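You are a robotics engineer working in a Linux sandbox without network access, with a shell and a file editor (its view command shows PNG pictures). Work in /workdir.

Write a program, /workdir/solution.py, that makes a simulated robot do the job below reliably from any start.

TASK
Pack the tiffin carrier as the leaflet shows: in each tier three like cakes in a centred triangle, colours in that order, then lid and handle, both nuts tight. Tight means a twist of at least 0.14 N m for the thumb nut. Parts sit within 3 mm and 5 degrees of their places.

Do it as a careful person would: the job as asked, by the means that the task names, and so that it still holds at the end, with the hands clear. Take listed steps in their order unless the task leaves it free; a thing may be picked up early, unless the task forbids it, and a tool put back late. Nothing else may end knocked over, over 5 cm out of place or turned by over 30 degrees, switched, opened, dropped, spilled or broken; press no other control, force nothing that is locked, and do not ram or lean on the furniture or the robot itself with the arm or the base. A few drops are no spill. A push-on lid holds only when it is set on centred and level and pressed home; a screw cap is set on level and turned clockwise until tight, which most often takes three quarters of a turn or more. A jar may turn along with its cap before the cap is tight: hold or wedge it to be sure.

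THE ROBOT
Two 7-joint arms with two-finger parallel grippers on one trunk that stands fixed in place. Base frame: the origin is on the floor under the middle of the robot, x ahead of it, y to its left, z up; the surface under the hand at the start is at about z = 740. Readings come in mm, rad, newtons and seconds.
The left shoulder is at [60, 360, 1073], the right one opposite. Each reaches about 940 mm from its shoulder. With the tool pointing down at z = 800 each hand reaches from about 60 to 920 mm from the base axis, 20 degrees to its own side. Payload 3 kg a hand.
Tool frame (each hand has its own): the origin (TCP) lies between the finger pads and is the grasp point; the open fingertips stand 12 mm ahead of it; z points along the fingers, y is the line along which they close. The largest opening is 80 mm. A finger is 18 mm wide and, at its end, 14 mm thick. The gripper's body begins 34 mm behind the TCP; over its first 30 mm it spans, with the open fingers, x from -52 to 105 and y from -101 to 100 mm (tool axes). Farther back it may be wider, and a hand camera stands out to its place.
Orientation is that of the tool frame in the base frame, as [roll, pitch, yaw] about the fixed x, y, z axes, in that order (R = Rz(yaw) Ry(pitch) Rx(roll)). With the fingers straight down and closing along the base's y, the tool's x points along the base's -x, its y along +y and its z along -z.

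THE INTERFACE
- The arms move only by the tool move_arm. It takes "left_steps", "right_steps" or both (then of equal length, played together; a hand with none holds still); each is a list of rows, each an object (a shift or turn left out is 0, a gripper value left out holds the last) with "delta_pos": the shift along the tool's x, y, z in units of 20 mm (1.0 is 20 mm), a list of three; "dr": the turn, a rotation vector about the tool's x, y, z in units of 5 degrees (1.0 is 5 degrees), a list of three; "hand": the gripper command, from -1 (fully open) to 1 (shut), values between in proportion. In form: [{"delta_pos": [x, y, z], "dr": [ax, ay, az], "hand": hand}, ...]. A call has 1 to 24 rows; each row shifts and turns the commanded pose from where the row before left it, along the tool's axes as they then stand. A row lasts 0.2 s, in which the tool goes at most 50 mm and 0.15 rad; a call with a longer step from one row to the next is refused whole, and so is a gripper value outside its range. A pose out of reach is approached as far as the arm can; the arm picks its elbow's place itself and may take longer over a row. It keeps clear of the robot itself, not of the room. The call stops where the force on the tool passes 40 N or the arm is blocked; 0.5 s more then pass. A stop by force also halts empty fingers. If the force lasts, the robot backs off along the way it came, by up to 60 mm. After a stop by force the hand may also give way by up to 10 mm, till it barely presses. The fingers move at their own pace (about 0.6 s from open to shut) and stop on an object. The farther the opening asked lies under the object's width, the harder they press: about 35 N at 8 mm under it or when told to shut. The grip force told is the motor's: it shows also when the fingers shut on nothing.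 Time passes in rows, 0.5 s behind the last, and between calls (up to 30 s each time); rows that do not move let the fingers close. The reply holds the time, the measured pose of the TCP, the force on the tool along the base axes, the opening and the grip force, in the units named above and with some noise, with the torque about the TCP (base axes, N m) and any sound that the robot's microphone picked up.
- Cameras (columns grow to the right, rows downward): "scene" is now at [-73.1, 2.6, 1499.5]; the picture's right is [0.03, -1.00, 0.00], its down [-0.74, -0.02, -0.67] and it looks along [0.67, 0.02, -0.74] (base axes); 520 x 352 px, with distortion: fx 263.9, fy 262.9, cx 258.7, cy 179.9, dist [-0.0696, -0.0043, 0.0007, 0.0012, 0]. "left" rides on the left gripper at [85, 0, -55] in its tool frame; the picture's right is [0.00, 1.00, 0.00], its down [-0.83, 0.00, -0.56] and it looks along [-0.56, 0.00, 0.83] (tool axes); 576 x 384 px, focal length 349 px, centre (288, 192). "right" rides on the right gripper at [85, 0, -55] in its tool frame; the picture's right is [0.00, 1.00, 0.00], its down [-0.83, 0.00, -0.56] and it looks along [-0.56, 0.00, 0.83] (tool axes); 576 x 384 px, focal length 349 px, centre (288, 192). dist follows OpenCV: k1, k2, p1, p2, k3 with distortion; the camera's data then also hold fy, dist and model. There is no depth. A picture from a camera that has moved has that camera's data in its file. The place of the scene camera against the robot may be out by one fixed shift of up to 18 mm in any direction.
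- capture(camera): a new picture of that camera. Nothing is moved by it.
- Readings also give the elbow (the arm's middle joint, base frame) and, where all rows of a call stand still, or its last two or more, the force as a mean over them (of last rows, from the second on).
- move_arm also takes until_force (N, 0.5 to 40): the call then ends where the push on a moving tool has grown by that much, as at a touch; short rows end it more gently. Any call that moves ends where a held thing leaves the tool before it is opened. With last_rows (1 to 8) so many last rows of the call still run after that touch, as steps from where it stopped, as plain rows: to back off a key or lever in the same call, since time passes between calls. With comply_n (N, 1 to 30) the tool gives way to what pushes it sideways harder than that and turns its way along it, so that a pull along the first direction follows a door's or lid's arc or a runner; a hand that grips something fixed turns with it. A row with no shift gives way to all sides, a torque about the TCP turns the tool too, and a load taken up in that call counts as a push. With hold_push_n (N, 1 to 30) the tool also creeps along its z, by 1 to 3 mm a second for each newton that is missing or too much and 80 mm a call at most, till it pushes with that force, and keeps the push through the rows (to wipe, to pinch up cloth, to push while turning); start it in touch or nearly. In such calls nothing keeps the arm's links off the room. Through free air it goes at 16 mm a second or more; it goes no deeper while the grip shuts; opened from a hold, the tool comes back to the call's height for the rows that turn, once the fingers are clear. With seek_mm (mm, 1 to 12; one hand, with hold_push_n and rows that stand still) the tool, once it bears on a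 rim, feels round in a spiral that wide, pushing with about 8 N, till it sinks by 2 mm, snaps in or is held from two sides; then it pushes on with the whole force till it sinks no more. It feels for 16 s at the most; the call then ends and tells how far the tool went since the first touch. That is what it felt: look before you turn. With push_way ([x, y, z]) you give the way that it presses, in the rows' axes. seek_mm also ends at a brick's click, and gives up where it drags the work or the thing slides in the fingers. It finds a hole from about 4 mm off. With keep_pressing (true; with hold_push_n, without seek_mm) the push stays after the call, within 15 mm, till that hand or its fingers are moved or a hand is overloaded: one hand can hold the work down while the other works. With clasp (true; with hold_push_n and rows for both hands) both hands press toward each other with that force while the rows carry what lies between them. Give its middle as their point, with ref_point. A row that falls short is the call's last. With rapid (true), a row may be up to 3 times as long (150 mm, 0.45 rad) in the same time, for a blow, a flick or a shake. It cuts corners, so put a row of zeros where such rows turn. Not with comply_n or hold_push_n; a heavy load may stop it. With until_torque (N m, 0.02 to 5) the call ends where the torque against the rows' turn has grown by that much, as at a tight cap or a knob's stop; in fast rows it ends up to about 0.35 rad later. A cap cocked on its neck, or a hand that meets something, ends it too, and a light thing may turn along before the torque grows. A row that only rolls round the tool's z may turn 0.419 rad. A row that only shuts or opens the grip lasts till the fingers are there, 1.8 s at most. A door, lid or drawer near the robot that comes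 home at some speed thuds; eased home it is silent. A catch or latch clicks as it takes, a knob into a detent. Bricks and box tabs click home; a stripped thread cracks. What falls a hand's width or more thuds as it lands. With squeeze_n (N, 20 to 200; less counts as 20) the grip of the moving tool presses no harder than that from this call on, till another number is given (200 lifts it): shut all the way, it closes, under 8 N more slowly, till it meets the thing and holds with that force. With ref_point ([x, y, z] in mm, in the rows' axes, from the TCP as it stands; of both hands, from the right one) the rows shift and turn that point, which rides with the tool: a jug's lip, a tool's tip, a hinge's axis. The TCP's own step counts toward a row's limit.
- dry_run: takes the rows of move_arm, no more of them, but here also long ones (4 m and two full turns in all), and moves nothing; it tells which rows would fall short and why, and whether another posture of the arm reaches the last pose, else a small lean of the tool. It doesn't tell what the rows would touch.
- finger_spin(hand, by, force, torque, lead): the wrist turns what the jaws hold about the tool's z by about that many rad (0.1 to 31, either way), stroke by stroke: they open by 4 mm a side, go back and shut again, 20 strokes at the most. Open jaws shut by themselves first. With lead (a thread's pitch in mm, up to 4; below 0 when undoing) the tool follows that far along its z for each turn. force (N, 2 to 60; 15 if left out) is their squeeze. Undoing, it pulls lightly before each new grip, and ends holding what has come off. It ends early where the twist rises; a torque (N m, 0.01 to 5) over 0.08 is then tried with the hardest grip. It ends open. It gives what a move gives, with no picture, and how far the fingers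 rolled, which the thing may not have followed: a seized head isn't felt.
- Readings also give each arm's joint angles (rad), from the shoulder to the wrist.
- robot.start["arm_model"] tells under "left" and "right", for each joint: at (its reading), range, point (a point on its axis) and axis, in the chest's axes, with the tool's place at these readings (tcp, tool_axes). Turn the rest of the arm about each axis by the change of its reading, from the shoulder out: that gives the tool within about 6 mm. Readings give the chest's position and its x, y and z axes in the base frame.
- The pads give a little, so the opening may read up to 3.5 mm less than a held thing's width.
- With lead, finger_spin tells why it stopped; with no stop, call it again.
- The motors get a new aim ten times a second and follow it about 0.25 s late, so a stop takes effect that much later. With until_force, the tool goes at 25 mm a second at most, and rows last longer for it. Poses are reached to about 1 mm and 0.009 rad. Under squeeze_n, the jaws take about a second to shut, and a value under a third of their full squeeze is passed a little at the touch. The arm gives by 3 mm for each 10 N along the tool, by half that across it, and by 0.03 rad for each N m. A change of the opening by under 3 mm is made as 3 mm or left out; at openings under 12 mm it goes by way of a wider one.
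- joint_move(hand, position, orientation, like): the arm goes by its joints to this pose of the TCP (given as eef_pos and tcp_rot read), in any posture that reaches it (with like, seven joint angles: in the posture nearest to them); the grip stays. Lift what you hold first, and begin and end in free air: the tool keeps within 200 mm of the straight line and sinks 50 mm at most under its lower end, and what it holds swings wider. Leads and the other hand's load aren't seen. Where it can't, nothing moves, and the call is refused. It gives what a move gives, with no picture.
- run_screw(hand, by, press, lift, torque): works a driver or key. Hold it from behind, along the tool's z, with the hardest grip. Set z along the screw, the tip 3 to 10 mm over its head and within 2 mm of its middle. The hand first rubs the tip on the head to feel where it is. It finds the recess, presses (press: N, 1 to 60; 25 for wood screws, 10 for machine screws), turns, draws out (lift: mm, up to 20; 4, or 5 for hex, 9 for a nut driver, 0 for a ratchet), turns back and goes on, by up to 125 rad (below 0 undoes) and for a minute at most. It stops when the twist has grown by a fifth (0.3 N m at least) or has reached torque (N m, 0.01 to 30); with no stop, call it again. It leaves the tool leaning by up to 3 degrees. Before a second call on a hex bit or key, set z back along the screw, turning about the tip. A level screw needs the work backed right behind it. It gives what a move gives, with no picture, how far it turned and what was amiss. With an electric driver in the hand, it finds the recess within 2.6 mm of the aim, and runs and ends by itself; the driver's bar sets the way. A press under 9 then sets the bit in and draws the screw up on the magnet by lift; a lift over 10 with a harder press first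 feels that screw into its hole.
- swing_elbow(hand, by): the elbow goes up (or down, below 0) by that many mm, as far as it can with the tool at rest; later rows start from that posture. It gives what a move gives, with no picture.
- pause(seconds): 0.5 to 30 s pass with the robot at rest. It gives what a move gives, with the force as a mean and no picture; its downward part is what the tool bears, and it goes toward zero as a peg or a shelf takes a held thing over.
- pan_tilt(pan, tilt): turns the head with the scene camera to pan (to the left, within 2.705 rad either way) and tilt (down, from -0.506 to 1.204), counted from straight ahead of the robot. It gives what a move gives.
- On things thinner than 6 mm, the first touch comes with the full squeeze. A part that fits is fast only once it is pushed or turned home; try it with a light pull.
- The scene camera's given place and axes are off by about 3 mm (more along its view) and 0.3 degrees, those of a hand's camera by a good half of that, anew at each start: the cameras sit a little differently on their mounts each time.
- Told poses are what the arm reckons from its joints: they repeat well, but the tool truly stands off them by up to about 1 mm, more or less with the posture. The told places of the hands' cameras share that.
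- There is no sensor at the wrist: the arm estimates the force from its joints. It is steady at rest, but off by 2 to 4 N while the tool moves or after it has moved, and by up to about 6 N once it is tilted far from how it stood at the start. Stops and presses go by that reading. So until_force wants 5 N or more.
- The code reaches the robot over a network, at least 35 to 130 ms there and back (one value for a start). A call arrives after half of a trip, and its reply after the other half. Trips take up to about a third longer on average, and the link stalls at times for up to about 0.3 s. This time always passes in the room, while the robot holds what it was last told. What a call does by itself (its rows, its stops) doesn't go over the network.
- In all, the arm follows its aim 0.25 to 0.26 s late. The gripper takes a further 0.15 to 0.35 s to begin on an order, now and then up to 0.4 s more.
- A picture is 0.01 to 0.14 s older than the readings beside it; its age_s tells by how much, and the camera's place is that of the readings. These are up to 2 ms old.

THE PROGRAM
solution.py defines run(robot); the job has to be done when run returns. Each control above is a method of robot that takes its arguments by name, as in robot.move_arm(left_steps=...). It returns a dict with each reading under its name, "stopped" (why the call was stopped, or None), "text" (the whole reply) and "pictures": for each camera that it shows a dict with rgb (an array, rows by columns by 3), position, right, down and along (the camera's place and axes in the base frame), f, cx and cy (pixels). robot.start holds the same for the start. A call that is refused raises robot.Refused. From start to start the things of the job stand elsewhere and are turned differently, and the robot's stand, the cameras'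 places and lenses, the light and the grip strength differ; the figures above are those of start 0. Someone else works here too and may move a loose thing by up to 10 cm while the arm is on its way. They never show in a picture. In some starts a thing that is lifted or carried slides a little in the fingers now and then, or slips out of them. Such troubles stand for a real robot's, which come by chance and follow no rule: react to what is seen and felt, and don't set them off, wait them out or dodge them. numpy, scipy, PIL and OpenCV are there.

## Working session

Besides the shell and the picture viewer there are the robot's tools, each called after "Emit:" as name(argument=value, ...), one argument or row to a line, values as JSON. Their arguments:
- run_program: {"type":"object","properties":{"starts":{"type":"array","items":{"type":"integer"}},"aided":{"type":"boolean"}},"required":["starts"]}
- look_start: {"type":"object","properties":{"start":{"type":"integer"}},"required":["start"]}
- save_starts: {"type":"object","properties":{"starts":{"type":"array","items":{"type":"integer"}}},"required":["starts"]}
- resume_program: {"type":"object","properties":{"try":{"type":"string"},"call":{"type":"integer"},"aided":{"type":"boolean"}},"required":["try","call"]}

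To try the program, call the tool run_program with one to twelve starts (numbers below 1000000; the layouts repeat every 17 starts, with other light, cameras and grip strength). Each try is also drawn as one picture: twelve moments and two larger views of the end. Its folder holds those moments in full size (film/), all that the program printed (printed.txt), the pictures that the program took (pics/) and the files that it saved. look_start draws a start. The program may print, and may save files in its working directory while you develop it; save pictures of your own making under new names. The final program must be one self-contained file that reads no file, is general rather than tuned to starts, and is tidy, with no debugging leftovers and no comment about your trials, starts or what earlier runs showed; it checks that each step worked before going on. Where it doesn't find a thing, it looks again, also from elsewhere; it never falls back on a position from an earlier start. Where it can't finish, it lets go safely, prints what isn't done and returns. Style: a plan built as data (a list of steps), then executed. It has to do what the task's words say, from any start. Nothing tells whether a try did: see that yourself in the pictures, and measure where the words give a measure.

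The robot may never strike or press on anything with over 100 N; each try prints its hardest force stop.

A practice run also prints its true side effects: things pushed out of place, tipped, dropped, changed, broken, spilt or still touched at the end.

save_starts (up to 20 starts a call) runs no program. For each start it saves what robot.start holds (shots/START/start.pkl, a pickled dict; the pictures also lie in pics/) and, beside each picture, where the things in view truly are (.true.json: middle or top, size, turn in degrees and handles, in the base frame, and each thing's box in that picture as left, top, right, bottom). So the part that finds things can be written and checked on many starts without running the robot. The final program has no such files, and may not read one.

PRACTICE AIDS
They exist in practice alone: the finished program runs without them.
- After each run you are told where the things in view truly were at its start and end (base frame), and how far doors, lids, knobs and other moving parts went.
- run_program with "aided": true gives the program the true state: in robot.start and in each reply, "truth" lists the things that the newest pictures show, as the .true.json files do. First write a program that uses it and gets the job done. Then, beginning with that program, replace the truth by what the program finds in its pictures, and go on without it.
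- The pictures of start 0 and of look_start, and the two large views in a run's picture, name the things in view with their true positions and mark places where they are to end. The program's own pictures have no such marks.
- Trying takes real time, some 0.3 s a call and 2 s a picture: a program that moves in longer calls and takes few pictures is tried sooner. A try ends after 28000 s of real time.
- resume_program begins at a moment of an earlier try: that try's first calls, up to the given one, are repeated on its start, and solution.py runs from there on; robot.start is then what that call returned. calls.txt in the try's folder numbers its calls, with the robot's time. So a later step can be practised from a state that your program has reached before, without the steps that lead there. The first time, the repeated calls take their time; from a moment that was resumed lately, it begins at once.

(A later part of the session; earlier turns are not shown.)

```bash
cd /workdir && ls dev tmp | head -200 && wc -l dev/p*.py && cat dev/p3_fit.py
```

```text
dev:
base0.py
base1.py
build.sh
e1.py
e10.py
e11.py
e12.py
e2.py
e3.py
e4.py
e5.py
e5_body.py
e6.py
e6_body.py
e7.py
e8.py
e9.py
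final.py
full.py
lab.py
mkresume.py
p0_head.py
p1_geom.py
p2_parts.py
p3_fit.py
p4_arm.py
p5_room.py
p6_hands.py
p7_pack.py
p8_plan.py
rec.py
resume.py
short.py
show.py
sim.py
state3.py
x_touch.py

tmp:
a.png
a.txt
a0.png
a1.png
a10.png
a11.png
a12.png
a13.png
a2.png
a3.png
a4.png
a5.png
a6.png
a7.png
a8.png
a9.png
aa.txt
ab.txt
b.txt
ba.txt
basea.txt
baseb.txt
bb.txt
cakes.npy
cams.pkl
e.py
e1.py
e2.py
e3.py
e4.py
e5.py
e6.py
e7.py
ed.py
fail0.pkl
fail1.pkl
fail10.pkl
fail11.pkl
fail12.pkl
fail13.pkl
fail14.pkl
fail15.pkl
fail2.pkl
fail3.pkl
fail4.pkl
fail5.pkl
fail6.pkl
fail8.pkl
fail9.pkl
final.py
imsa.pkl
imsb.pkl
joints.pkl
l.txt
l2.txt
layout0.pkl
layout1.pkl
layout10.pkl
layout11.pkl
layout12.pkl
layout13.pkl
layout14.pkl
layout15.pkl
layout16.pkl
layout2.pkl
layout3.pkl
layout4.pkl
layout5.pkl
layout6.pkl
layout7.pkl
layout8.pkl
layout9.pkl
leaf.png
leaf2.png
p1.png
p1.py
p2.png
p3_old.py
picks.pkl
prof
r5.png
r7.png
restore.py
s.png
s1.png
s2.png
s40a.txt
s40b.txt
sc0.png
sc1.png
sc2.png
show3.sh
sim2.sh
sim3.sh
sim_all.txt
simall.out
simall.sh
strips.py
t1.py
t10.py
t100.py
t101.py
t102.py
t103.py
t104.py
t105.py
t106.py
t107.py
t11.py
t110.py
t111.py
t112.py
t113.py
t114.py
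t115.py
t116.py
t117.py
t118.py
t119.py
t12.py
t120.py
t121.py
t122.py
t123.py
t13.py
t2.py
t20.py
t21.py
t22.py
t23.py
t24.py
t25.py
t26.py
t27.py
t28.py
t29.py
t3.py
t30.py
t31.py
t32.py
t33.py
t34.py
t35.py
t36.py
t4.py
t5.py
t50.py
t51.py
t52.py
t53.py
t54.py
t55.py
t56.py
t57.py
t58.py
t6.py
t60.py
t61.py
t62.py
t63.py
   15 dev/p0_head.py
  158 dev/p1_geom.py
  251 dev/p2_parts.py
  271 dev/p3_fit.py
  208 dev/p4_arm.py
  226 dev/p5_room.py
  489 dev/p6_hands.py
  315 dev/p7_pack.py
   49 dev/p8_plan.py
 1982 total

# ---------------------------------------------------------------- measuring in pictures

TABLE_COLOUR = vec(122, 88, 65)


def colour_balance(view):
    """Gains that give the table, the commonest reddish thing in the space before the robot, its usual brown."""
    spots = np.array([(x, y, TABLE) for x in range(500, 850, 6) for y in range(-520, 560, 6)])
    colours = view.sample(view.rgb, view.project(spots))[view.shows(spots)] + 1
    colours = colours[colours[:, 0] > colours[:, 1]]
    if len(colours) < 100:
        return vec(1, 1, 1)
    tones = np.log(np.c_[colours[:, ::2] / colours[:, 1:2], np.cbrt(colours[:, 1])])
    commonest = tones[cKDTree(tones).query_ball_point(tones, 0.1, return_length=True).argmax()]
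    return TABLE_COLOUR / np.median(colours[norm(tones - commonest) < 0.15], 0)


class View:
    """A hand camera's picture; `mount` corrects the camera's told place on the hand."""

    def __init__(self, picture, tool, gap, mount, balance):
        self.tool, self.gap = tool, gap
        self.focus, self.centre = picture['f'], vec(picture['cx'], picture['cy']) - 0.5
        told = np.eye(4)
        told[:3] = np.c_[picture['right'], picture['down'], picture['along'], picture['position']]
        self.camera = tool @ nudged(inverse(tool) @ told, mount)
        self.rgb = cv2.GaussianBlur((picture['rgb'] * balance).astype(np.float32), (0, 0), 0.7)
        self.open = self.beside_fingers()

    def beside_fingers(self):
        mask = np.ones(self.rgb.shape[:2], np.uint8)
        for centre, half, _ in finger_shape(self.gap):
            corners = centre + (half + 1.2) * np.array(list(itertools.product((-1, 1), repeat=3)))
            pixels = self.project(carried(self.tool, corners))
            cv2.fillConvexPoly(mask, cv2.convexHull(pixels.round().astype(np.int32)), 0)
        mask[:3] = mask[-3:] = mask[:, :3] = mask[:, -3:] = 0
        return mask

    @property
    def eye(self):
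        return self.camera[:3, 3]

    def steepness(self):
        """A weight for each pixel: high where it looks straight down, zero behind the fingers."""
        rows, columns = np.indices(self.open.shape)
        rays = np.dstack([columns - self.centre[0], rows - self.centre[1], np.full(rows.shape, self.focus)])
        return np.float32(self.open * np.maximum(-unit(rays) @ self.camera[2, :3], 0) ** 6)

    def chroma(self):
        rgb = self.rgb + 4
        return np.dstack([np.log(rgb[..., ::2] / rgb[..., 1:2]), rgb[..., 1]])

    def colour_mask(self, colour):
        return cv2.inRange(self.chroma, *COLOURS[colour]) > 0

    def project(self, points):
        local = (points - self.eye) @ self.camera[:3, :3]
        return local[..., :2] / np.maximum(local[..., 2:], 1.0) * self.focus + self.centre

    def sample(self, image, pixels):
        flat = pixels.reshape(-1, 2).astype(np.float32)
        grid = np.resize(flat, (len(flat) // 512 + 1, 512, 2))
        values = cv2.remap(image, grid, None, cv2.INTER_LINEAR)
        return values.reshape(-1, *image.shape[2:])[:len(flat)].reshape(*pixels.shape[:-1], *image.shape[2:])

    def shows(self, points, screens=()):
        """Which points lie in the picture, behind neither the fingers nor the screening things."""
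        pixels = self.project(points)
        shown = ((pixels > 3) & (pixels < vec(*self.open.shape[::-1]) - 4)).all(1)
        shapes = [(thing.kind.shape, thing.pose, 0.5 + 3 * thing.kind.roughness) for thing in screens]
        for shape, where, shrink in [(finger_shape(self.gap), self.tool, -0.8), *shapes]:
            local = inverse(where)
            shown[shown] = ~hidden_by(shape, carried(local, points[shown]), carried(local, self.eye), shrink)
        return shown

    def edges_of(self, thing, screens=()):
        """The thing's edge points that this view can show, in its own frame, with tangents and tints."""
        edges = thing.kind.edges(carried(inverse(thing.pose), self.eye))
        points, tangents = (np.vstack([edge[k] for edge in edges]) for k in (0, 1))
        tints = np.vstack([np.tile(edge.tint, (len(edge.points), 1)) for edge in edges])
        shown = self.shows(carried(thing.pose, points), screens)
        return points[shown], tangents[shown], tints[shown]

    def normals(self, points, tangents):
        along = unit(self.project(points + 0.1 * tangents) - self.project(points))
        return np.stack([-along[..., 1], along[..., 0]], -1)

    def contrast(self, pixels, normals, tints, blur=0.0):
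        """How much the colour steps across edges at these pixels."""
        image = cv2.GaussianBlur(self.rgb, (0, 0), blur) if blur > 0.75 else self.rgb
        across = max(0.75, 1.5 * blur) * normals
        step = self.sample(image, pixels - across) - self.sample(image, pixels + across)
        return np.where(tints.any(-1), (step * tints).sum(-1), norm(step))

    def find_edges(self, points, tangents, tints, reach, blur=0.0):
        """For each model point the best edge within `reach` pixels: place, normal and trust."""
        pixels, normals = self.project(points), self.normals(points, tangents)
        offsets = np.arange(-reach - 0.5, reach + 0.6, 0.5)
        probes = pixels + offsets[:, None, None] * normals
        aside = normals[:, ::-1] * (1, -1)
        strength = self.contrast(np.array([probes - aside, probes, probes + aside]), normals, tints, blur).mean(0)
        before, middle, after = strength[:-2], strength[1:-1], strength[2:]
        merit = ((middle >= before) & (middle > after) & (middle > 5)) * np.sqrt(np.abs(middle))
        merit *= np.exp(-0.7 * (offsets[1:-1, None] / reach) ** 2)
        best = merit.argmax(0), np.arange(len(points))
        before, middle, after = before[best], middle[best], after[best]
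        offset = offsets[1:-1][best[0]] + 0.25 * (after - before) / np.maximum(2 * middle - before - after, 1e-6)
        trust = (merit[best] > 0) * np.clip(middle / 25, 0, 1)
        return pixels + np.clip(offset, -reach, reach)[:, None] * normals, normals, trust


def span(limit, step):
    count = math.ceil(limit / step)
    return np.arange(-count, count + 1) * step


def edge_scores(thing, twists, views, screens, blur=0.0):
    """How well the thing's edges stand out in the views when it is moved by each of the twists."""
    turns = (Rotation.from_rotvec(twists[:, 3:]).as_matrix() @ thing.pose[:3, :3]).transpose(0, 2, 1)
    scores = np.zeros(len(twists))
    for view in views:
        points, tangents, tints = view.edges_of(thing, {thing, *screens})
        if len(points):
            world = points @ turns + (thing.place + twists[:, :3])[:, None]
            pixels = view.project(world)
            contrast = view.contrast(pixels, view.normals(world, tangents @ turns), tints, blur)
            scores += (np.clip(contrast, -10, 30) * view.sample(view.open, pixels)).sum(1)
    return scores


def search(thing, views, screens=(), side=0.0, yaw=0.0, pivot=None):
    """Moves a standing thing, within these limits, to where its edges stand out best."""
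    step = max(side / 10, 1.5 * min(norm(thing.place - view.eye) / view.focus for view in views))
    ranges = span(side, step), span(side, step), span(math.radians(yaw), step / thing.kind.radius)
    twists = np.array([(x, y, 0, 0, 0, turn) for x, y, turn in itertools.product(*ranges)])
    if pivot is not None:
        twists[:, :3] += Rotation.from_rotvec(twists[:, 3:]).apply(thing.place - pivot) + pivot - thing.place
    thing.pose = nudged(thing.pose, twists[edge_scores(thing, twists, views, screens).argmax()])


def common_shift(things, view, screens, side):
    """The shift over the table, up to `side`, that makes the edges of all these things stand out best."""
    twists = np.array([(x, y, 0, 0, 0, 0) for x, y in itertools.product(span(side, side / 10), repeat=2)])
    return twists[sum(edge_scores(thing, twists, [view], screens) for thing in things).argmax(), :3]


def search_in_hand(thing, view, play):
    """Moves a held thing to where its edges stand out best, by random trials from coarse to fine.

    `play` is how far it may have slid along the tool's three axes and turned about them.
    """
    chance, axes, lever = np.random.default_rng(0), view.tool[:3, :3], thing.place - place_of(view.tool)
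    freedom = np.r_[play[:3], np.radians(play[3:])]
    slides = chance.uniform(-1, 1, (1500, 6)) * freedom
    for blur in (6, 4, 2.5, 1.5):
        turns = slides[:, 3:] @ axes.T
        twists = np.c_[slides[:, :3] @ axes.T + Rotation.from_rotvec(turns).apply(lever) - lever, turns]
        best = np.argsort(-edge_scores(thing, twists, [view], (), blur))[:20]
        variations = chance.normal(0, blur / 40, (600, 6)) * freedom
        slides = np.vstack([slides[best], np.repeat(slides[best], 30, 0) + variations])
    thing.pose = nudged(thing.pose, twists[best[0]])


def fit(freedom, views, screens=(), reaches=(4, 3, 2, 1.5, 1.5), view_spread=0.1, mount_spread=1e-3, drifts=()):
    """Fits things' edges to the views by robust least squares.

    `freedom` gives for each thing how far it may be off: sideways, in height, in tilt and in yaw.
    Each view may shift on its own by about view_spread, and all together on the hand by about
    mount_spread; the twist of that common shift is returned. `drifts` are first guesses of the views' shifts.
    """
    things = list(freedom)
    camera_spread = np.r_[1, 1, 1, np.radians([0.12] * 3)]
    spread = np.concatenate([np.r_[side, side, height, np.radians([tilt, tilt, yaw if thing.kind.period else 1e-3])]
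                             for thing, (side, height, tilt, yaw) in freedom.items()]
                            + [camera_spread * view_spread] * len(views) + [camera_spread * mount_spread])
    total, cameras = np.zeros(len(spread)), [view.camera for view in views]
    for view, own, drift in zip(views, total.reshape(-1, 6)[len(things):], drifts):
        view.camera, own[:3] = shifted(view.camera, drift), drift
    for round_number, reach in enumerate(reaches):
        if round_number in (0, 2):
            models = [(t, v, *view.edges_of(thing, {*things, *screens}))
                      for t, thing in enumerate(things) for v, view in enumerate(views)]
        matches = []
        for t, v, points, tangents, tints in models:
            if len(points):
                thing, view = things[t], views[v]
                world = carried(thing.pose, points)
                slack = (thing.kind.roughness + 0.1) * view.focus / np.median(norm(world - view.eye))
                found = view.find_edges(world, tangents @ thing.pose[:3, :3].T, tints, reach + 2 * slack, slack)
                matches.append((t, v, points, slack, *found))
        for _ in range(3):
            matrix, pull = np.diag(spread ** -2.0), -total / spread ** 2
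            hits, counts = np.zeros((2, len(things)))
            for t, v, points, slack, targets, normals, trust in matches:
                view, world = views[v], carried(things[t].pose, points)
                pixels = view.project(world)
                miss = ((targets - pixels) * normals).sum(1)
                slope = np.c_[normals * view.focus, -((pixels - view.centre) * normals).sum(1)]
                slope = slope / ((world - view.eye) @ view.camera[:3, 2])[:, None] @ view.camera[:3, :3].T
                lever = np.cross(world - view.eye, slope)
                rows = np.zeros((len(world), len(spread) // 6, 6))
                rows[:, t] = np.c_[slope, np.cross(world - things[t].place, slope)]
                rows[:, len(things) + v] = -np.c_[slope, lever]
                rows[:, -1] = -np.c_[slope @ view.tool[:3, :3], lever @ view.tool[:3, :3]]
                rows = rows.reshape(len(world), -1)
                weight = trust / (1 + (miss / (0.3 * reach + 2 * slack)) ** 2) ** 2 / (1 + slack ** 2)
                matrix += rows.T @ (rows * weight[:, None])
                pull += rows.T @ (weight * miss)
                hits[t] += ((np.abs(miss) < 1 + 1.5 * slack) & (trust > 0.3)).sum()
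                counts[t] += len(miss)
            step = np.linalg.solve(matrix, pull)
            total += step
            twists = step.reshape(-1, 6)
            for thing, twist, hit, count in zip(things, twists, hits, counts):
                thing.pose, thing.support, thing.seen = nudged(thing.pose, twist), hit / max(count, 1), int(hit)
            for view, twist in zip(views, twists[len(things):]):
                view.camera = nudged(view.camera, twist + (twists[-1].reshape(2, 3) @ view.tool[:3, :3].T).ravel())
    for view, camera in zip(views, cameras):
        view.fitted = view.camera  # DEV
        view.camera = camera
    return total[-6:]


class Chart:
    """Views laid over one another on a level grid, to find things by their colours."""

    CELL = 2.0

    def __init__(self, views, low, high):
        self.views, self.low = views, vec(*low[:2])
        self.size = tuple(int(cells) for cells in (vec(*high[:2]) - self.low) / self.CELL)
        self.layers = {}

    def layer(self, colour, height):
        """For each cell at that height, the share of the views that show the colour there."""
        if (colour, height) not in self.layers:
            sums = np.zeros((*self.size[::-1], 2), np.float32)
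            for view in self.views:
                plane = np.c_[self.CELL * np.eye(3)[:, :2], vec(*self.low, height) - view.eye]
                lens = np.array([[view.focus, 0, view.centre[0]], [0, view.focus, view.centre[1]], [0, 0, 1]])
                image = np.dstack([view.colour_mask(colour) * view.steepness, view.steepness])
                sums += cv2.warpPerspective(image, lens @ view.camera[:3, :3].T @ plane, self.size,
                                            flags=cv2.INTER_LINEAR | cv2.WARP_INVERSE_MAP)
            self.layers[colour, height] = sums[..., 0] / (sums[..., 1] + 1e-4)
        return self.layers[colour, height]

    def likeness(self, kind, yaw, level):
        steps = span(self.CELL * int(kind.radius / self.CELL + 12), self.CELL)
        score = 1.0
        for colour, solid, share in kind.patches:
            grid = np.stack([*np.meshgrid(steps, steps), np.full((len(steps),) * 2, solid.centre[2])], -1)
            kernel = np.float32(distance_to([solid], carried(pose(yaw=-yaw), grid)) <= 0)
            shown = cv2.filter2D(self.layer(colour, level + solid.centre[2]), -1, kernel / kernel.sum(),
                                 borderType=cv2.BORDER_CONSTANT)
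            score = score * (np.minimum(shown / share, 1) if share else 1 - shown)
        return score

    def find(self, kind, level=TABLE):
        """Yields likely things of a kind, the likeliest first."""
        scores = np.array([self.likeness(kind, yaw, level) for yaw in kind.yaws])
        best = scores.max(0)
        while best.max() > 0.35:
            row, column = np.unravel_index(best.argmax(), best.shape)
            thing = Thing(kind, pose((*(self.low + self.CELL * vec(column, row)), level),
                                     kind.yaws[scores[:, row, column].argmax()]))
            thing.likeness = best.max()  # DEV
            yield thing
            cv2.circle(best, (int(column), int(row)), int(1.4 * kind.radius / self.CELL), 0, -1)
```

```bash
cd /workdir && cat dev/p0_head.py dev/p1_geom.py dev/p2_parts.py && cat tmp/t123.py
```

```text
"""Packs the tiffin carrier in the order of its leaflet.

Lengths are in mm and angles in degrees. A pose is a 4 x 4 matrix in the base frame. A part's own
origin is the middle of its underside, with x along the line through its two holes or rods.
"""
import functools
import itertools
import math
from collections import Counter, namedtuple

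import cv2
import numpy as np
from scipy.spatial import ConvexHull, cKDTree
from scipy.spatial.transform import Rotation


# ---------------------------------------------------------------- geometry

UP = np.array([0.0, 0.0, 1.0])


def vec(*values):
    return np.array(values, float)


def norm(v):
    return np.sqrt(np.einsum('...i,...i', v, v))


def level_distance(a, b):
    return norm((a - b)[..., :2])


def unit(v):
    return v / np.maximum(norm(v), 1e-9)[..., None]


def wrap(angle, period=360.0):
    return (angle + period / 2) % period - period / 2


def bearing(v):
    return math.degrees(math.atan2(v[1], v[0]))


def toward(angle):
    return vec(math.cos(math.radians(angle)), math.sin(math.radians(angle)), 0)


def pose(place=(0, 0, 0), yaw=0.0, pitch=0.0, roll=0.0):
    matrix = np.eye(4)
    matrix[:3, :3] = Rotation.from_euler('xyz', [roll, pitch, yaw], degrees=True).as_matrix()
    matrix[:3, 3] = place
    return matrix


def tool_pose(place, heading=0.0, lean=0.0):
    """Fingers down, the hand's camera facing `heading`, the fingertips leant that way by `lean`."""
    return pose(place, heading, -lean) @ np.diag([-1.0, 1.0, -1.0, 1.0])


def heading_of(tool):
    return bearing(tool[:3, 1]) - 90


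def place_of(matrix):
    return matrix[:3, 3].copy()


def yaw_of(matrix):
    return bearing(matrix[:3, 0])


def tilt_of(matrix):
    return math.degrees(math.acos(min(1.0, abs(matrix[2, 2]))))


def levelled(matrix):
    return pose(place_of(matrix), yaw_of(matrix))


def shifted(matrix, by):
    return pose(by) @ matrix


def raised(matrix, by):
    return shifted(matrix, by * UP)


def nudged(matrix, twist):
    """The pose shifted by twist[:3] and turned about its own origin by twist[3:] (rad, base axes)."""
    result = matrix.copy()
    result[:3, :3] = Rotation.from_rotvec(twist[3:]).as_matrix() @ matrix[:3, :3]
    result[:3, 3] += twist[:3]
    return result


def twist_between(start, end):
    turn = Rotation.from_matrix(end[:3, :3] @ start[:3, :3].T).as_rotvec()
    return np.r_[end[:3, 3] - start[:3, 3], turn]


def inverse(matrix):
    return np.linalg.inv(matrix)


def carried(matrix, points):
    return np.asarray(points, float) @ matrix[:3, :3].T + matrix[:3, 3]


def circle(radius, height, count, centre=(0, 0)):
    angle = (np.arange(count) + 0.5) * 2 * np.pi / count
    return np.c_[centre[0] + radius * np.cos(angle), centre[1] + radius * np.sin(angle), np.full(count, height)]


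# A solid is a box, or an upright cylinder with an optional bore; a shape is a list of solids.
Solid = namedtuple('Solid', 'centre half bore')


def box(x, y, z):
    spans = np.sort(np.array([x, y, z], float))
    return Solid(spans.mean(1), (spans[:, 1] - spans[:, 0]) / 2, None)


def drum(radius, z, centre=(0, 0), bore=0.0):
    return Solid(vec(*centre, (z[0] + z[1]) / 2), vec(radius, radius, abs(z[1] - z[0]) / 2), bore)


def distance_to(shape, points):
    """Signed distance from points to a shape."""
    least, (x, y, z) = np.full(points.shape[:-1], np.inf), np.moveaxis(points, -1, 0)
    for centre, half, bore in shape:
        if bore is None:
            over = [np.abs(x - centre[0]) - half[0], np.abs(y - centre[1]) - half[1]]
        else:
            radial = np.hypot(x - centre[0], y - centre[1])
            over = [np.maximum(radial - half[0], bore - radial) if bore else radial - half[0]]
        over = np.array([*over, np.abs(z - centre[2]) - half[2]])
        least = np.minimum(least, np.sqrt((np.maximum(over, 0) ** 2).sum(0)) + np.minimum(over.max(0), 0))
    return least


def hidden_by(shape, points, eye, shrink):
    """Which points' lines of sight pass through the shape, taken `shrink` smaller all round."""
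    ways, hidden = eye - points + 1e-9, np.zeros(len(points), bool)
    for centre, half, bore in shape:
        start, half = points - centre, np.maximum(half - shrink, 0)
        crossings = (np.array([-half, half])[:, None] - start) / ways
        enter = np.maximum(crossings.min(0).max(1), 2 / norm(ways))
        leave = np.minimum(crossings.max(0).min(1), 1)
        through = enter < leave
        if bore is not None:
            nearest = np.clip(-(start * ways)[:, :2].sum(1) / norm(ways[:, :2]) ** 2, enter, leave)
            radial = norm(start[:, :2] + np.array([nearest, enter, leave])[..., None] * ways[:, :2])
            through &= (radial[0] < half[0]) & (radial.max(0) > bore + shrink)
        hidden |= through
    return hidden


def skin_of(shape, spacing=4.0):
    """Points spread over a shape's surface."""
    clouds = []
    for centre, half, bore in shape:
        axes = [np.linspace(-h, h, int(2 * h / spacing) + 2) for h in half]
        grid = np.stack(np.meshgrid(*axes), -1).reshape(-1, 3)
        if bore is None:
            clouds.append(centre + grid[np.isclose(np.abs(grid), half).any(1)])
            continue
        radial = np.hypot(grid[:, 0], grid[:, 1])
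        clouds.append(centre + grid[np.isclose(grid[:, 2], half[2]) & (radial < half[0]) & (radial > bore)])
        clouds += [centre + circle(r, z, int(6.3 * r / spacing) + 4) for r in (half[0], bore) if r for z in axes[2]]
    return np.vstack(clouds)



# ---------------------------------------------------------------- the parts

TABLE = 740.0
HOLES = (-79.0, 79.0)
ROD_TOP, DISH_FLOOR, DISH_RIM = 180.0, 8.0, 12.0
TIER_RIM, TIER_FLOOR, EAR_UNDER, EAR_TOP = 47.0, 8.0, 34.0, 39.0
TIER_PITCH, HANDLE_SEAT, NUT_START, THREAD_PITCH = 42.0, 164.0, 176.0, 1.0
KNOB_TOP, BAR_TOP, NUT_TOP, TRAY_TOP = 30.0, 5.0, 14.0, 6.0
ON_ITS_SIDE = pose(11.3 * UP, roll=-94)

# An edge is a run of points with tangents, the part lying to the left as the camera sees it. Its
# tint weighs red, green and blue so that the left side is the higher; ANY takes every contrast.
Edge = namedtuple('Edge', 'points tangents tint')
ANY, LIGHT = vec(0, 0, 0), vec(0.58, 0.58, 0.58)


def ring(radius, height, eye, centre=(0, 0), tint=ANY, hole=False, side=0, spacing=3.0):
    """A level circle; side 1 keeps the arc that faces the eye, side -1 the far arc."""
    points = circle(radius, height, max(20, int(6.3 * radius / spacing)), centre)
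    outward = unit((points - vec(*centre, height)))
    keep = side * (unit(eye - points) * outward).sum(1) >= 0.05 * abs(side)
    return Edge(points[keep], np.cross(UP, outward[keep]) * (-1 if hole else 1), tint)


def line(start, end, tint=ANY, spacing=2.0):
    start, end = vec(*start), vec(*end)
    count = max(2, int(norm(end - start) / spacing))
    share = (np.arange(count)[:, None] + 0.5) / count
    return Edge(start + share * (end - start), np.tile(unit(end - start), (count, 1)), tint)


def flanks(radius, z, eye, centre=(0, 0), tint=ANY, spacing=2.0):
    """The two outlines of an upright cylinder."""
    middle = vec(*centre, 0)
    away = (eye - middle)[:2]
    spread = math.degrees(math.acos(min(1.0, radius / norm(away))))
    right, left = (middle + radius * toward(bearing(away) + sign * spread) for sign in (1, -1))
    return [line(right + z[0] * UP, right + z[1] * UP, tint, spacing),
            line(left + z[1] * UP, left + z[0] * UP, tint, spacing)]


def outline(profile, eye, tint):
    """The silhouette of a convex turned shape, given as (radius, height) pairs."""
    points = np.vstack([circle(radius, height, 60) for radius, height in profile])
    ahead = unit(points.mean(0) - eye)
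    right = unit(np.cross(ahead, UP + vec(1e-3, 0, 0)))
    rays = points - eye
    flat = np.c_[rays @ right, rays @ np.cross(right, ahead)] / (rays @ ahead)[:, None]
    corners = points[ConvexHull(flat).vertices]
    steps = np.roll(corners, -1, 0) - corners
    counts = np.ceil(norm(steps) / 2.5).astype(int)
    share = np.concatenate([(np.arange(n) + 0.5) / n for n in counts])[:, None]
    return Edge(np.repeat(corners, counts, 0) + share * np.repeat(steps, counts, 0),
                np.repeat(unit(steps), counts, 0), tint)


def frame_edges(eye):
    edges = [ring(64.9, DISH_RIM, eye), ring(61.4, DISH_RIM - 0.4, eye, hole=True, side=-1)]
    for x in HOLES:
        corners = [np.sign(x) * vec(along, across, 0) + 4.5 * UP
                   for along, across in ((67, -11), (90, -11), (90, 11), (67, 11))]
        edges += [line(a, b) for a, b in zip(corners, corners[1:])]
        edges += flanks(3.1, (8, ROD_TOP - 24), eye, (x, 0), spacing=4)
        edges += flanks(3.0, (ROD_TOP - 22, ROD_TOP - 2), eye, (x, 0), spacing=0.8)
        edges.append(ring(2.0, ROD_TOP, eye, (x, 0), side=-1))
    return edges


def tier_edges(eye):
    close = norm(eye - TIER_RIM * UP) < 130
    step = 1.2 if close else 3.0
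    edges = [ring(64.0, TIER_RIM, eye, side=-1), ring(64.0, TIER_RIM - 0.3, eye, tint=LIGHT, side=1, spacing=step),
             ring(61.0, TIER_RIM, eye, tint=LIGHT, hole=True), *flanks(64.0, (6, TIER_RIM - 4), eye, spacing=step)]
    if close:
        edges.append(ring(64.4, TIER_RIM - 2, eye, tint=-LIGHT, side=1, spacing=step))
    for x in HOLES:
        ear = ring(9.5, EAR_TOP, eye, (x, 0), spacing=1.2)
        free = np.abs(ear.points[:, 0]) > abs(x) - 6
        edges += [Edge(ear.points[free], ear.tangents[free], ANY),
                  ring(4.45, EAR_TOP, eye, (x, 0), hole=True, spacing=0.9)]
    return edges


def lid_edges(eye):
    return [ring(65.3, 7.2, eye, tint=vec(-0.3, 0.9, 0.3)), ring(17.9, 28.5, eye, tint=-LIGHT, side=-1, spacing=2),
            ring(16.7, 15.0, eye, tint=-LIGHT, side=1, spacing=2), *flanks(17.6, (18, 27), eye, tint=-LIGHT)]


def handle_edges(eye):
    corners = [(x, y, BAR_TOP) for x, y in ((-91, -11), (91, -11), (91, 11), (-91, 11), (-91, -11))]
    edges = [line(a, b) for a, b in zip(corners, corners[1:])]
    for s in (-1, 1):
        edges += [line((36.8 * s, -8 * s, 41.5), (36.8 * s, 8 * s, 41.5), LIGHT, spacing=1),
                  line((34.3 * s, 8 * s, 41.5), (34.3 * s, -8 * s, 41.5), LIGHT, spacing=1)]
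    return edges + [ring(4.5, BAR_TOP, eye, (x, 0), hole=True, spacing=0.8) for x in HOLES]


def fallen_handle_edges(eye):
    edges = []
    for x, y, z in (((-91, 91), -11, (0, BAR_TOP)), ((-37, -34), -8, (8, 41.7)), ((34, 37), -8, (8, 41.7))):
        corners = carried(ON_ITS_SIDE, [(x[i], y, z[k]) for i, k in ((0, 0), (1, 0), (1, 1), (0, 1), (0, 0))])
        edges += [line(a, b, LIGHT) for a, b in zip(corners, corners[1:])]
    return edges


def nut_edges(eye):
    return [ring(12.8, NUT_TOP, eye, tint=ANY if norm(eye) < 130 else vec(0.4, 0.8, -0.45), spacing=1.5),
            ring(3.0, NUT_TOP, eye, tint=vec(0.7, 0.7, 0), hole=True, spacing=0.8)]


def ang_ku_edges(eye):
    return [outline([(17.7, 0.6), (18.4, 7.4), (17.1, 14.2), (9.6, 20.5)], eye, vec(0.7, -0.7, -0.1))]


def pandan_edges(eye):
    return [outline([(15.5, 0.1), (18.6, 16.9), (16.4, 20.0)], eye, vec(-0.55, 0.8, -0.25)),
            outline([(9.6, 17.9), (8.3, 21.5)], eye, vec(0.6, 0.3, 0.75))]


def apam_edges(eye):
    return [outline([(17.8, 14.5), (18.8, 17.3), (15.0, 23.8)], eye, vec(0.4, 0.4, -0.8))]


# Bounds on log(red / green), log(blue / green) and green in a balanced picture.
COLOURS = {
    'table': ((0.22, -0.42, 30), (0.42, -0.16, 160)),
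    'steel': ((-0.03, -0.21, 95), (0.14, 0.08, 999)),
    'slate': ((-0.22, -0.06, 20), (0.04, 0.25, 125)),
    'mint': ((-0.50, -0.45, 45), (-0.07, -0.06, 999)),
    'pink': ((0.22, -0.10, 40), (0.70, 0.18, 999)),
    'cream': ((0.02, -0.56, 70), (0.20, -0.21, 999)),
    'brass': ((0.22, -3.00, 55), (0.48, -0.68, 150)),
    'red': ((0.70, -1.00, 5), (3.00, 0.35, 999)),
    'leaf': ((-1.20, -2.00, 20), (-0.18, -0.45, 999)),
    'yellow': ((-0.02, -3.00, 105), (0.28, -0.70, 999)),
}

# A patch is a level solid of which some share, all or none, shows a colour from above.
Patch = namedtuple('Patch', 'colour solid share')


def disc(colour, height, radius, bore=0.0, share=1.0):
    return Patch(colour, drum(radius, (height - 1, height + 1), bore=bore), share)


def strip(colour, height, x, y, share=1.0):
    return Patch(colour, box(x, y, (height - 1, height + 1)), share)


class Kind:
    """What a sort of thing looks like. Turned by `period` it looks the same; 0 stands for round."""

    def __init__(self, name, shape, patches, edges=None, period=0, yaws=(0,), roughness=0.0):
        self.name, self.shape, self.patches, self.edges = name, shape, patches, edges
        self.period, self.yaws, self.roughness = period, yaws, roughness
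        self.skin = skin_of(shape, 4.0 if edges else 8.0)
        self.radius, self.height = norm(self.skin[:, :2]).max(), self.skin[:, 2].max()


def tier_kind(name, colour):
    shape = [drum(64, (0, TIER_FLOOR)), drum(64, (0, TIER_RIM), bore=61),
             *(drum(9.5, (EAR_UNDER, EAR_TOP), (x, 0), bore=4.45) for x in HOLES)]
    patches = [disc(colour, TIER_RIM, 61, 45), disc(colour, TIER_RIM, 78, 68, share=0), disc('slate', 28, 14, share=0)]
    return Kind(name, shape, patches, tier_edges, period=180)


def cake_kind(name, height, edges, patches, roughness):
    return Kind(name, [drum(18.5, (0, height - 5)), drum(9, (0, height))], patches, edges, roughness=roughness)


FRAME = Kind('frame', [drum(65, (0, DISH_FLOOR)), drum(65, (0, DISH_RIM), bore=61), box((-90, 90), (-11, 11), (0, 4.5)),
                       *(drum(3, (0, ROD_TOP), (x, 0)) for x in HOLES)],
             [disc('steel', 10, 58), disc('table', 10, 82, 70)], frame_edges, period=180)
GREEN_TIER, PINK_TIER = tier_kind('green tier', 'mint'), tier_kind('pink tier', 'pink')
CREAM_TIER = tier_kind('cream tier', 'cream')
LID = Kind('lid', [drum(65, (0, 7)), drum(48, (0, 11)), drum(28, (0, 14)), drum(17, (0, KNOB_TOP))],
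           [disc('mint', 10, 60, 36), disc('slate', 28, 14)], lid_edges)
HANDLE = Kind('handle', [box((-91, 91), (-11, 11), (0, BAR_TOP)), box((-37, 37), (-8, 8), (28, 43.5)),
                         *(box((s * 34, s * 37), (-8, 8), (0, 41.7)) for s in (-1, 1))],
              [strip('steel', 5, (55, 89), (-9, 9)), strip('steel', 5, (-89, -55), (-9, 9)),
               strip('steel', 5, (-89, 89), (15, 23), share=0), strip('steel', 5, (-89, 89), (-23, -15), share=0),
               strip('steel', 36, (-28, 28), (-4, 4), share=0)], handle_edges, period=180, yaws=range(0, 180, 5))
FALLEN_HANDLE = Kind('handle', [box((-91, 91), (0, 6), (0, 22)), box((-37, 37), (6, 44), (0, 17))],
                     [strip('steel', 22, (-89, 89), (-3, 9), 0.4), strip('steel', 22, (-89, 89), (-19, -11), 0),
                      *(strip('steel', 18, (s * 31, s * 40), (12, 41), 0.25) for s in (-1, 1)),
                      strip('table', 18, (-89, 89), (14, 60), 0.6), strip('table', 22, (-89, 89), (-30, -11), 0.6)],
                     fallen_handle_edges, period=360, yaws=range(0, 360, 5))
NUT = Kind('thumb nut', [drum(13, (0, NUT_TOP))], [disc('brass', 13, 10.5, 5), disc('brass', 13, 22, 16, share=0)],
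           nut_edges, roughness=0.15)
ANG_KU = cake_kind('red cake', 22, ang_ku_edges, [disc('red', 16, 14), disc('red', 16, 27, 22, share=0)], 0.4)
PANDAN = cake_kind('green cake', 23, pandan_edges, [disc('steel', 25, 5), disc('leaf', 23, 17, 12.5)], 0.4)
APAM = cake_kind('yellow cake', 26, apam_edges, [disc('yellow', 24, 15), disc('yellow', 24, 27, 22, share=0)], 0.7)
TRAY = Kind('tray', [box((-66, 66), (-166, 166), (0, TRAY_TOP))],
            [strip('leaf', 6, (-58, 58), (-158, 158)), strip('table', 6, (-66, 66), (-166, 166), share=0)],
            yaws=range(-20, 21, 2))
LEAFLET = Kind('leaflet', [box((0.577 * z - 4, 0.577 * z + 16), (-215, 215), (z, z + 18)) for z in range(0, 270, 18)],
               [strip('steel', 14, (2, 14), (-205, 205)), strip('steel', 90, (40, 64), (-205, 205)),
                strip('table', 0, (-24, -6), (-205, 205))], yaws=range(-20, 21, 2))
CARRIER = Kind('carrier', [drum(65, (0, 145)), box((-91, 91), (-11, 11), (0, 4.5)), box((-37, 37), (-8, 8), (145, 208)),
                           *(drum(11, (0, ROD_TOP), (x, 0)) for x in HOLES)], [])
CAKES, TIERS = (ANG_KU, PANDAN, APAM), (GREEN_TIER, PINK_TIER, CREAM_TIER)
FALLEN = {HANDLE: FALLEN_HANDLE}
STOCK = {TRAY: 1, LEAFLET: 1, FRAME: 1, LID: 1, HANDLE: 1, **dict.fromkeys(TIERS, 1), NUT: 2, **dict.fromkeys(CAKES, 3)}


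class Thing:
    """One thing in the room; `support` is the share of its edges that the last fit found."""

    def __init__(self, kind, where):
        self.kind, self.pose = kind, where.copy()
        self.support, self.seen = 0.0, 0

    @property
    def place(self):
        return place_of(self.pose)

    @property
    def skin(self):
        return carried(self.pose, self.kind.skin)

    @property
    def confirmed(self):
        return self.seen >= 20 and self.support > (0.3 if self.kind in CAKES else 0.6)

    def distance(self, points):
        return distance_to(self.kind.shape, carried(inverse(self.pose), points))


HAND_CORNERS = [(x, side * y, z) for x, y, z in ((109, 14, -45), (-52, 18, -41), (19, 101, -34), (-19, 101, -34))
                for side in (-1, 1)]


@functools.cache
def hand_shape(gap):
    """The gripper and wrist in the tool frame, with the fingers `gap` apart."""
    shape = [box((-18.5, 18.5), (-101, 101), (-100, -34)), box((-22, 22), (0, 101), (-100, -55)),
             box((-26, 26), (-55, 55), (-100, -34)), drum(34, (-110, -65)), drum(45, (-260, -100)),
             box((-32, 32), (0, 92), (-160, -88)), box((-39, 39), (0, 55), (-160, -95)),
             drum(26, (-145, -103), (-45, 45)), box((-8, 8), (-108, -40), (-122, -80)),
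             box((-52, -25), (-18, 18), (-82, -41)), box((71, 109), (-14, 14), (-83, -45)),
             box((25, 80), (-6, 6), (-96, -66))]
    return shape + finger_shape(gap)


def finger_shape(gap):
    sections = ((9, 0, 15, (-7, 12)), (9.5, 6, 19, (-14, -7)), (10, 10, 22.2, (-19, -14)),
                (10, 11, 24.2, (-24, -19)), (10.5, 12, 26, (-34, -24)))
    return [box((-half, half), (s * (gap / 2 + inner), s * (gap / 2 + outer)), z)
            for half, inner, outer, z in sections for s in (-1, 1)]
__name__='x'; exec(open('/workdir/tmp/t120.py').read())
import copy
def survey(run,gl=(1,1,1),gr=(1,1,1),keep=False):
    sh=load(run)[:8]; G={'left':np.array(gl),'right':np.array(gr)}; B={}
    d=sorted(glob.glob(f'/workdir/runs/{run}*'),key=len)[0]
    for side in G:
        p=json.load(open(d+'/pics/000_%s.json'%side)); p['rgb']=cv2.imread(d+'/pics/000_%s.png'%side)[...,::-1].copy()
        if tuple(G[side])!=(1,1,1): G[side]=G[side]*colour_balance(start_view(p))
        p['rgb']=np.clip(p['rgb']*G[side],0,255).astype(np.uint8); B[side]=colour_balance(start_view(p))
    for x in sh:
        p=x[2]['pictures'][x[1]]; p['rgb']=np.clip(p['rgb']*G[x[1]],0,255).astype(np.uint8); x[2]['balance']=B[x[1]]
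    R=room_at(sh[0]); V=[view(x) for x in sh]; R.read_survey(V)
    W={}
    for t in R.things: W.setdefault(t.kind.name,[]).append((t.likeness,t.support))
    print(run[-8:],gl,gr,R.missing(),' '.join('%s %.2f%s'%(k[:1]+k[-4:],min(x[0] for x in v),'/%.2f'%min(x[1] for x in v) if v[0][1] else '') for k,v in W.items() if min(x[0] for x in v)<0.6 or 0<min(x[1] for x in v)<0.75),flush=True)
    return R,V
if len(sys.argv)>1:
    for a in eval(sys.argv[1]): survey(*a)
```

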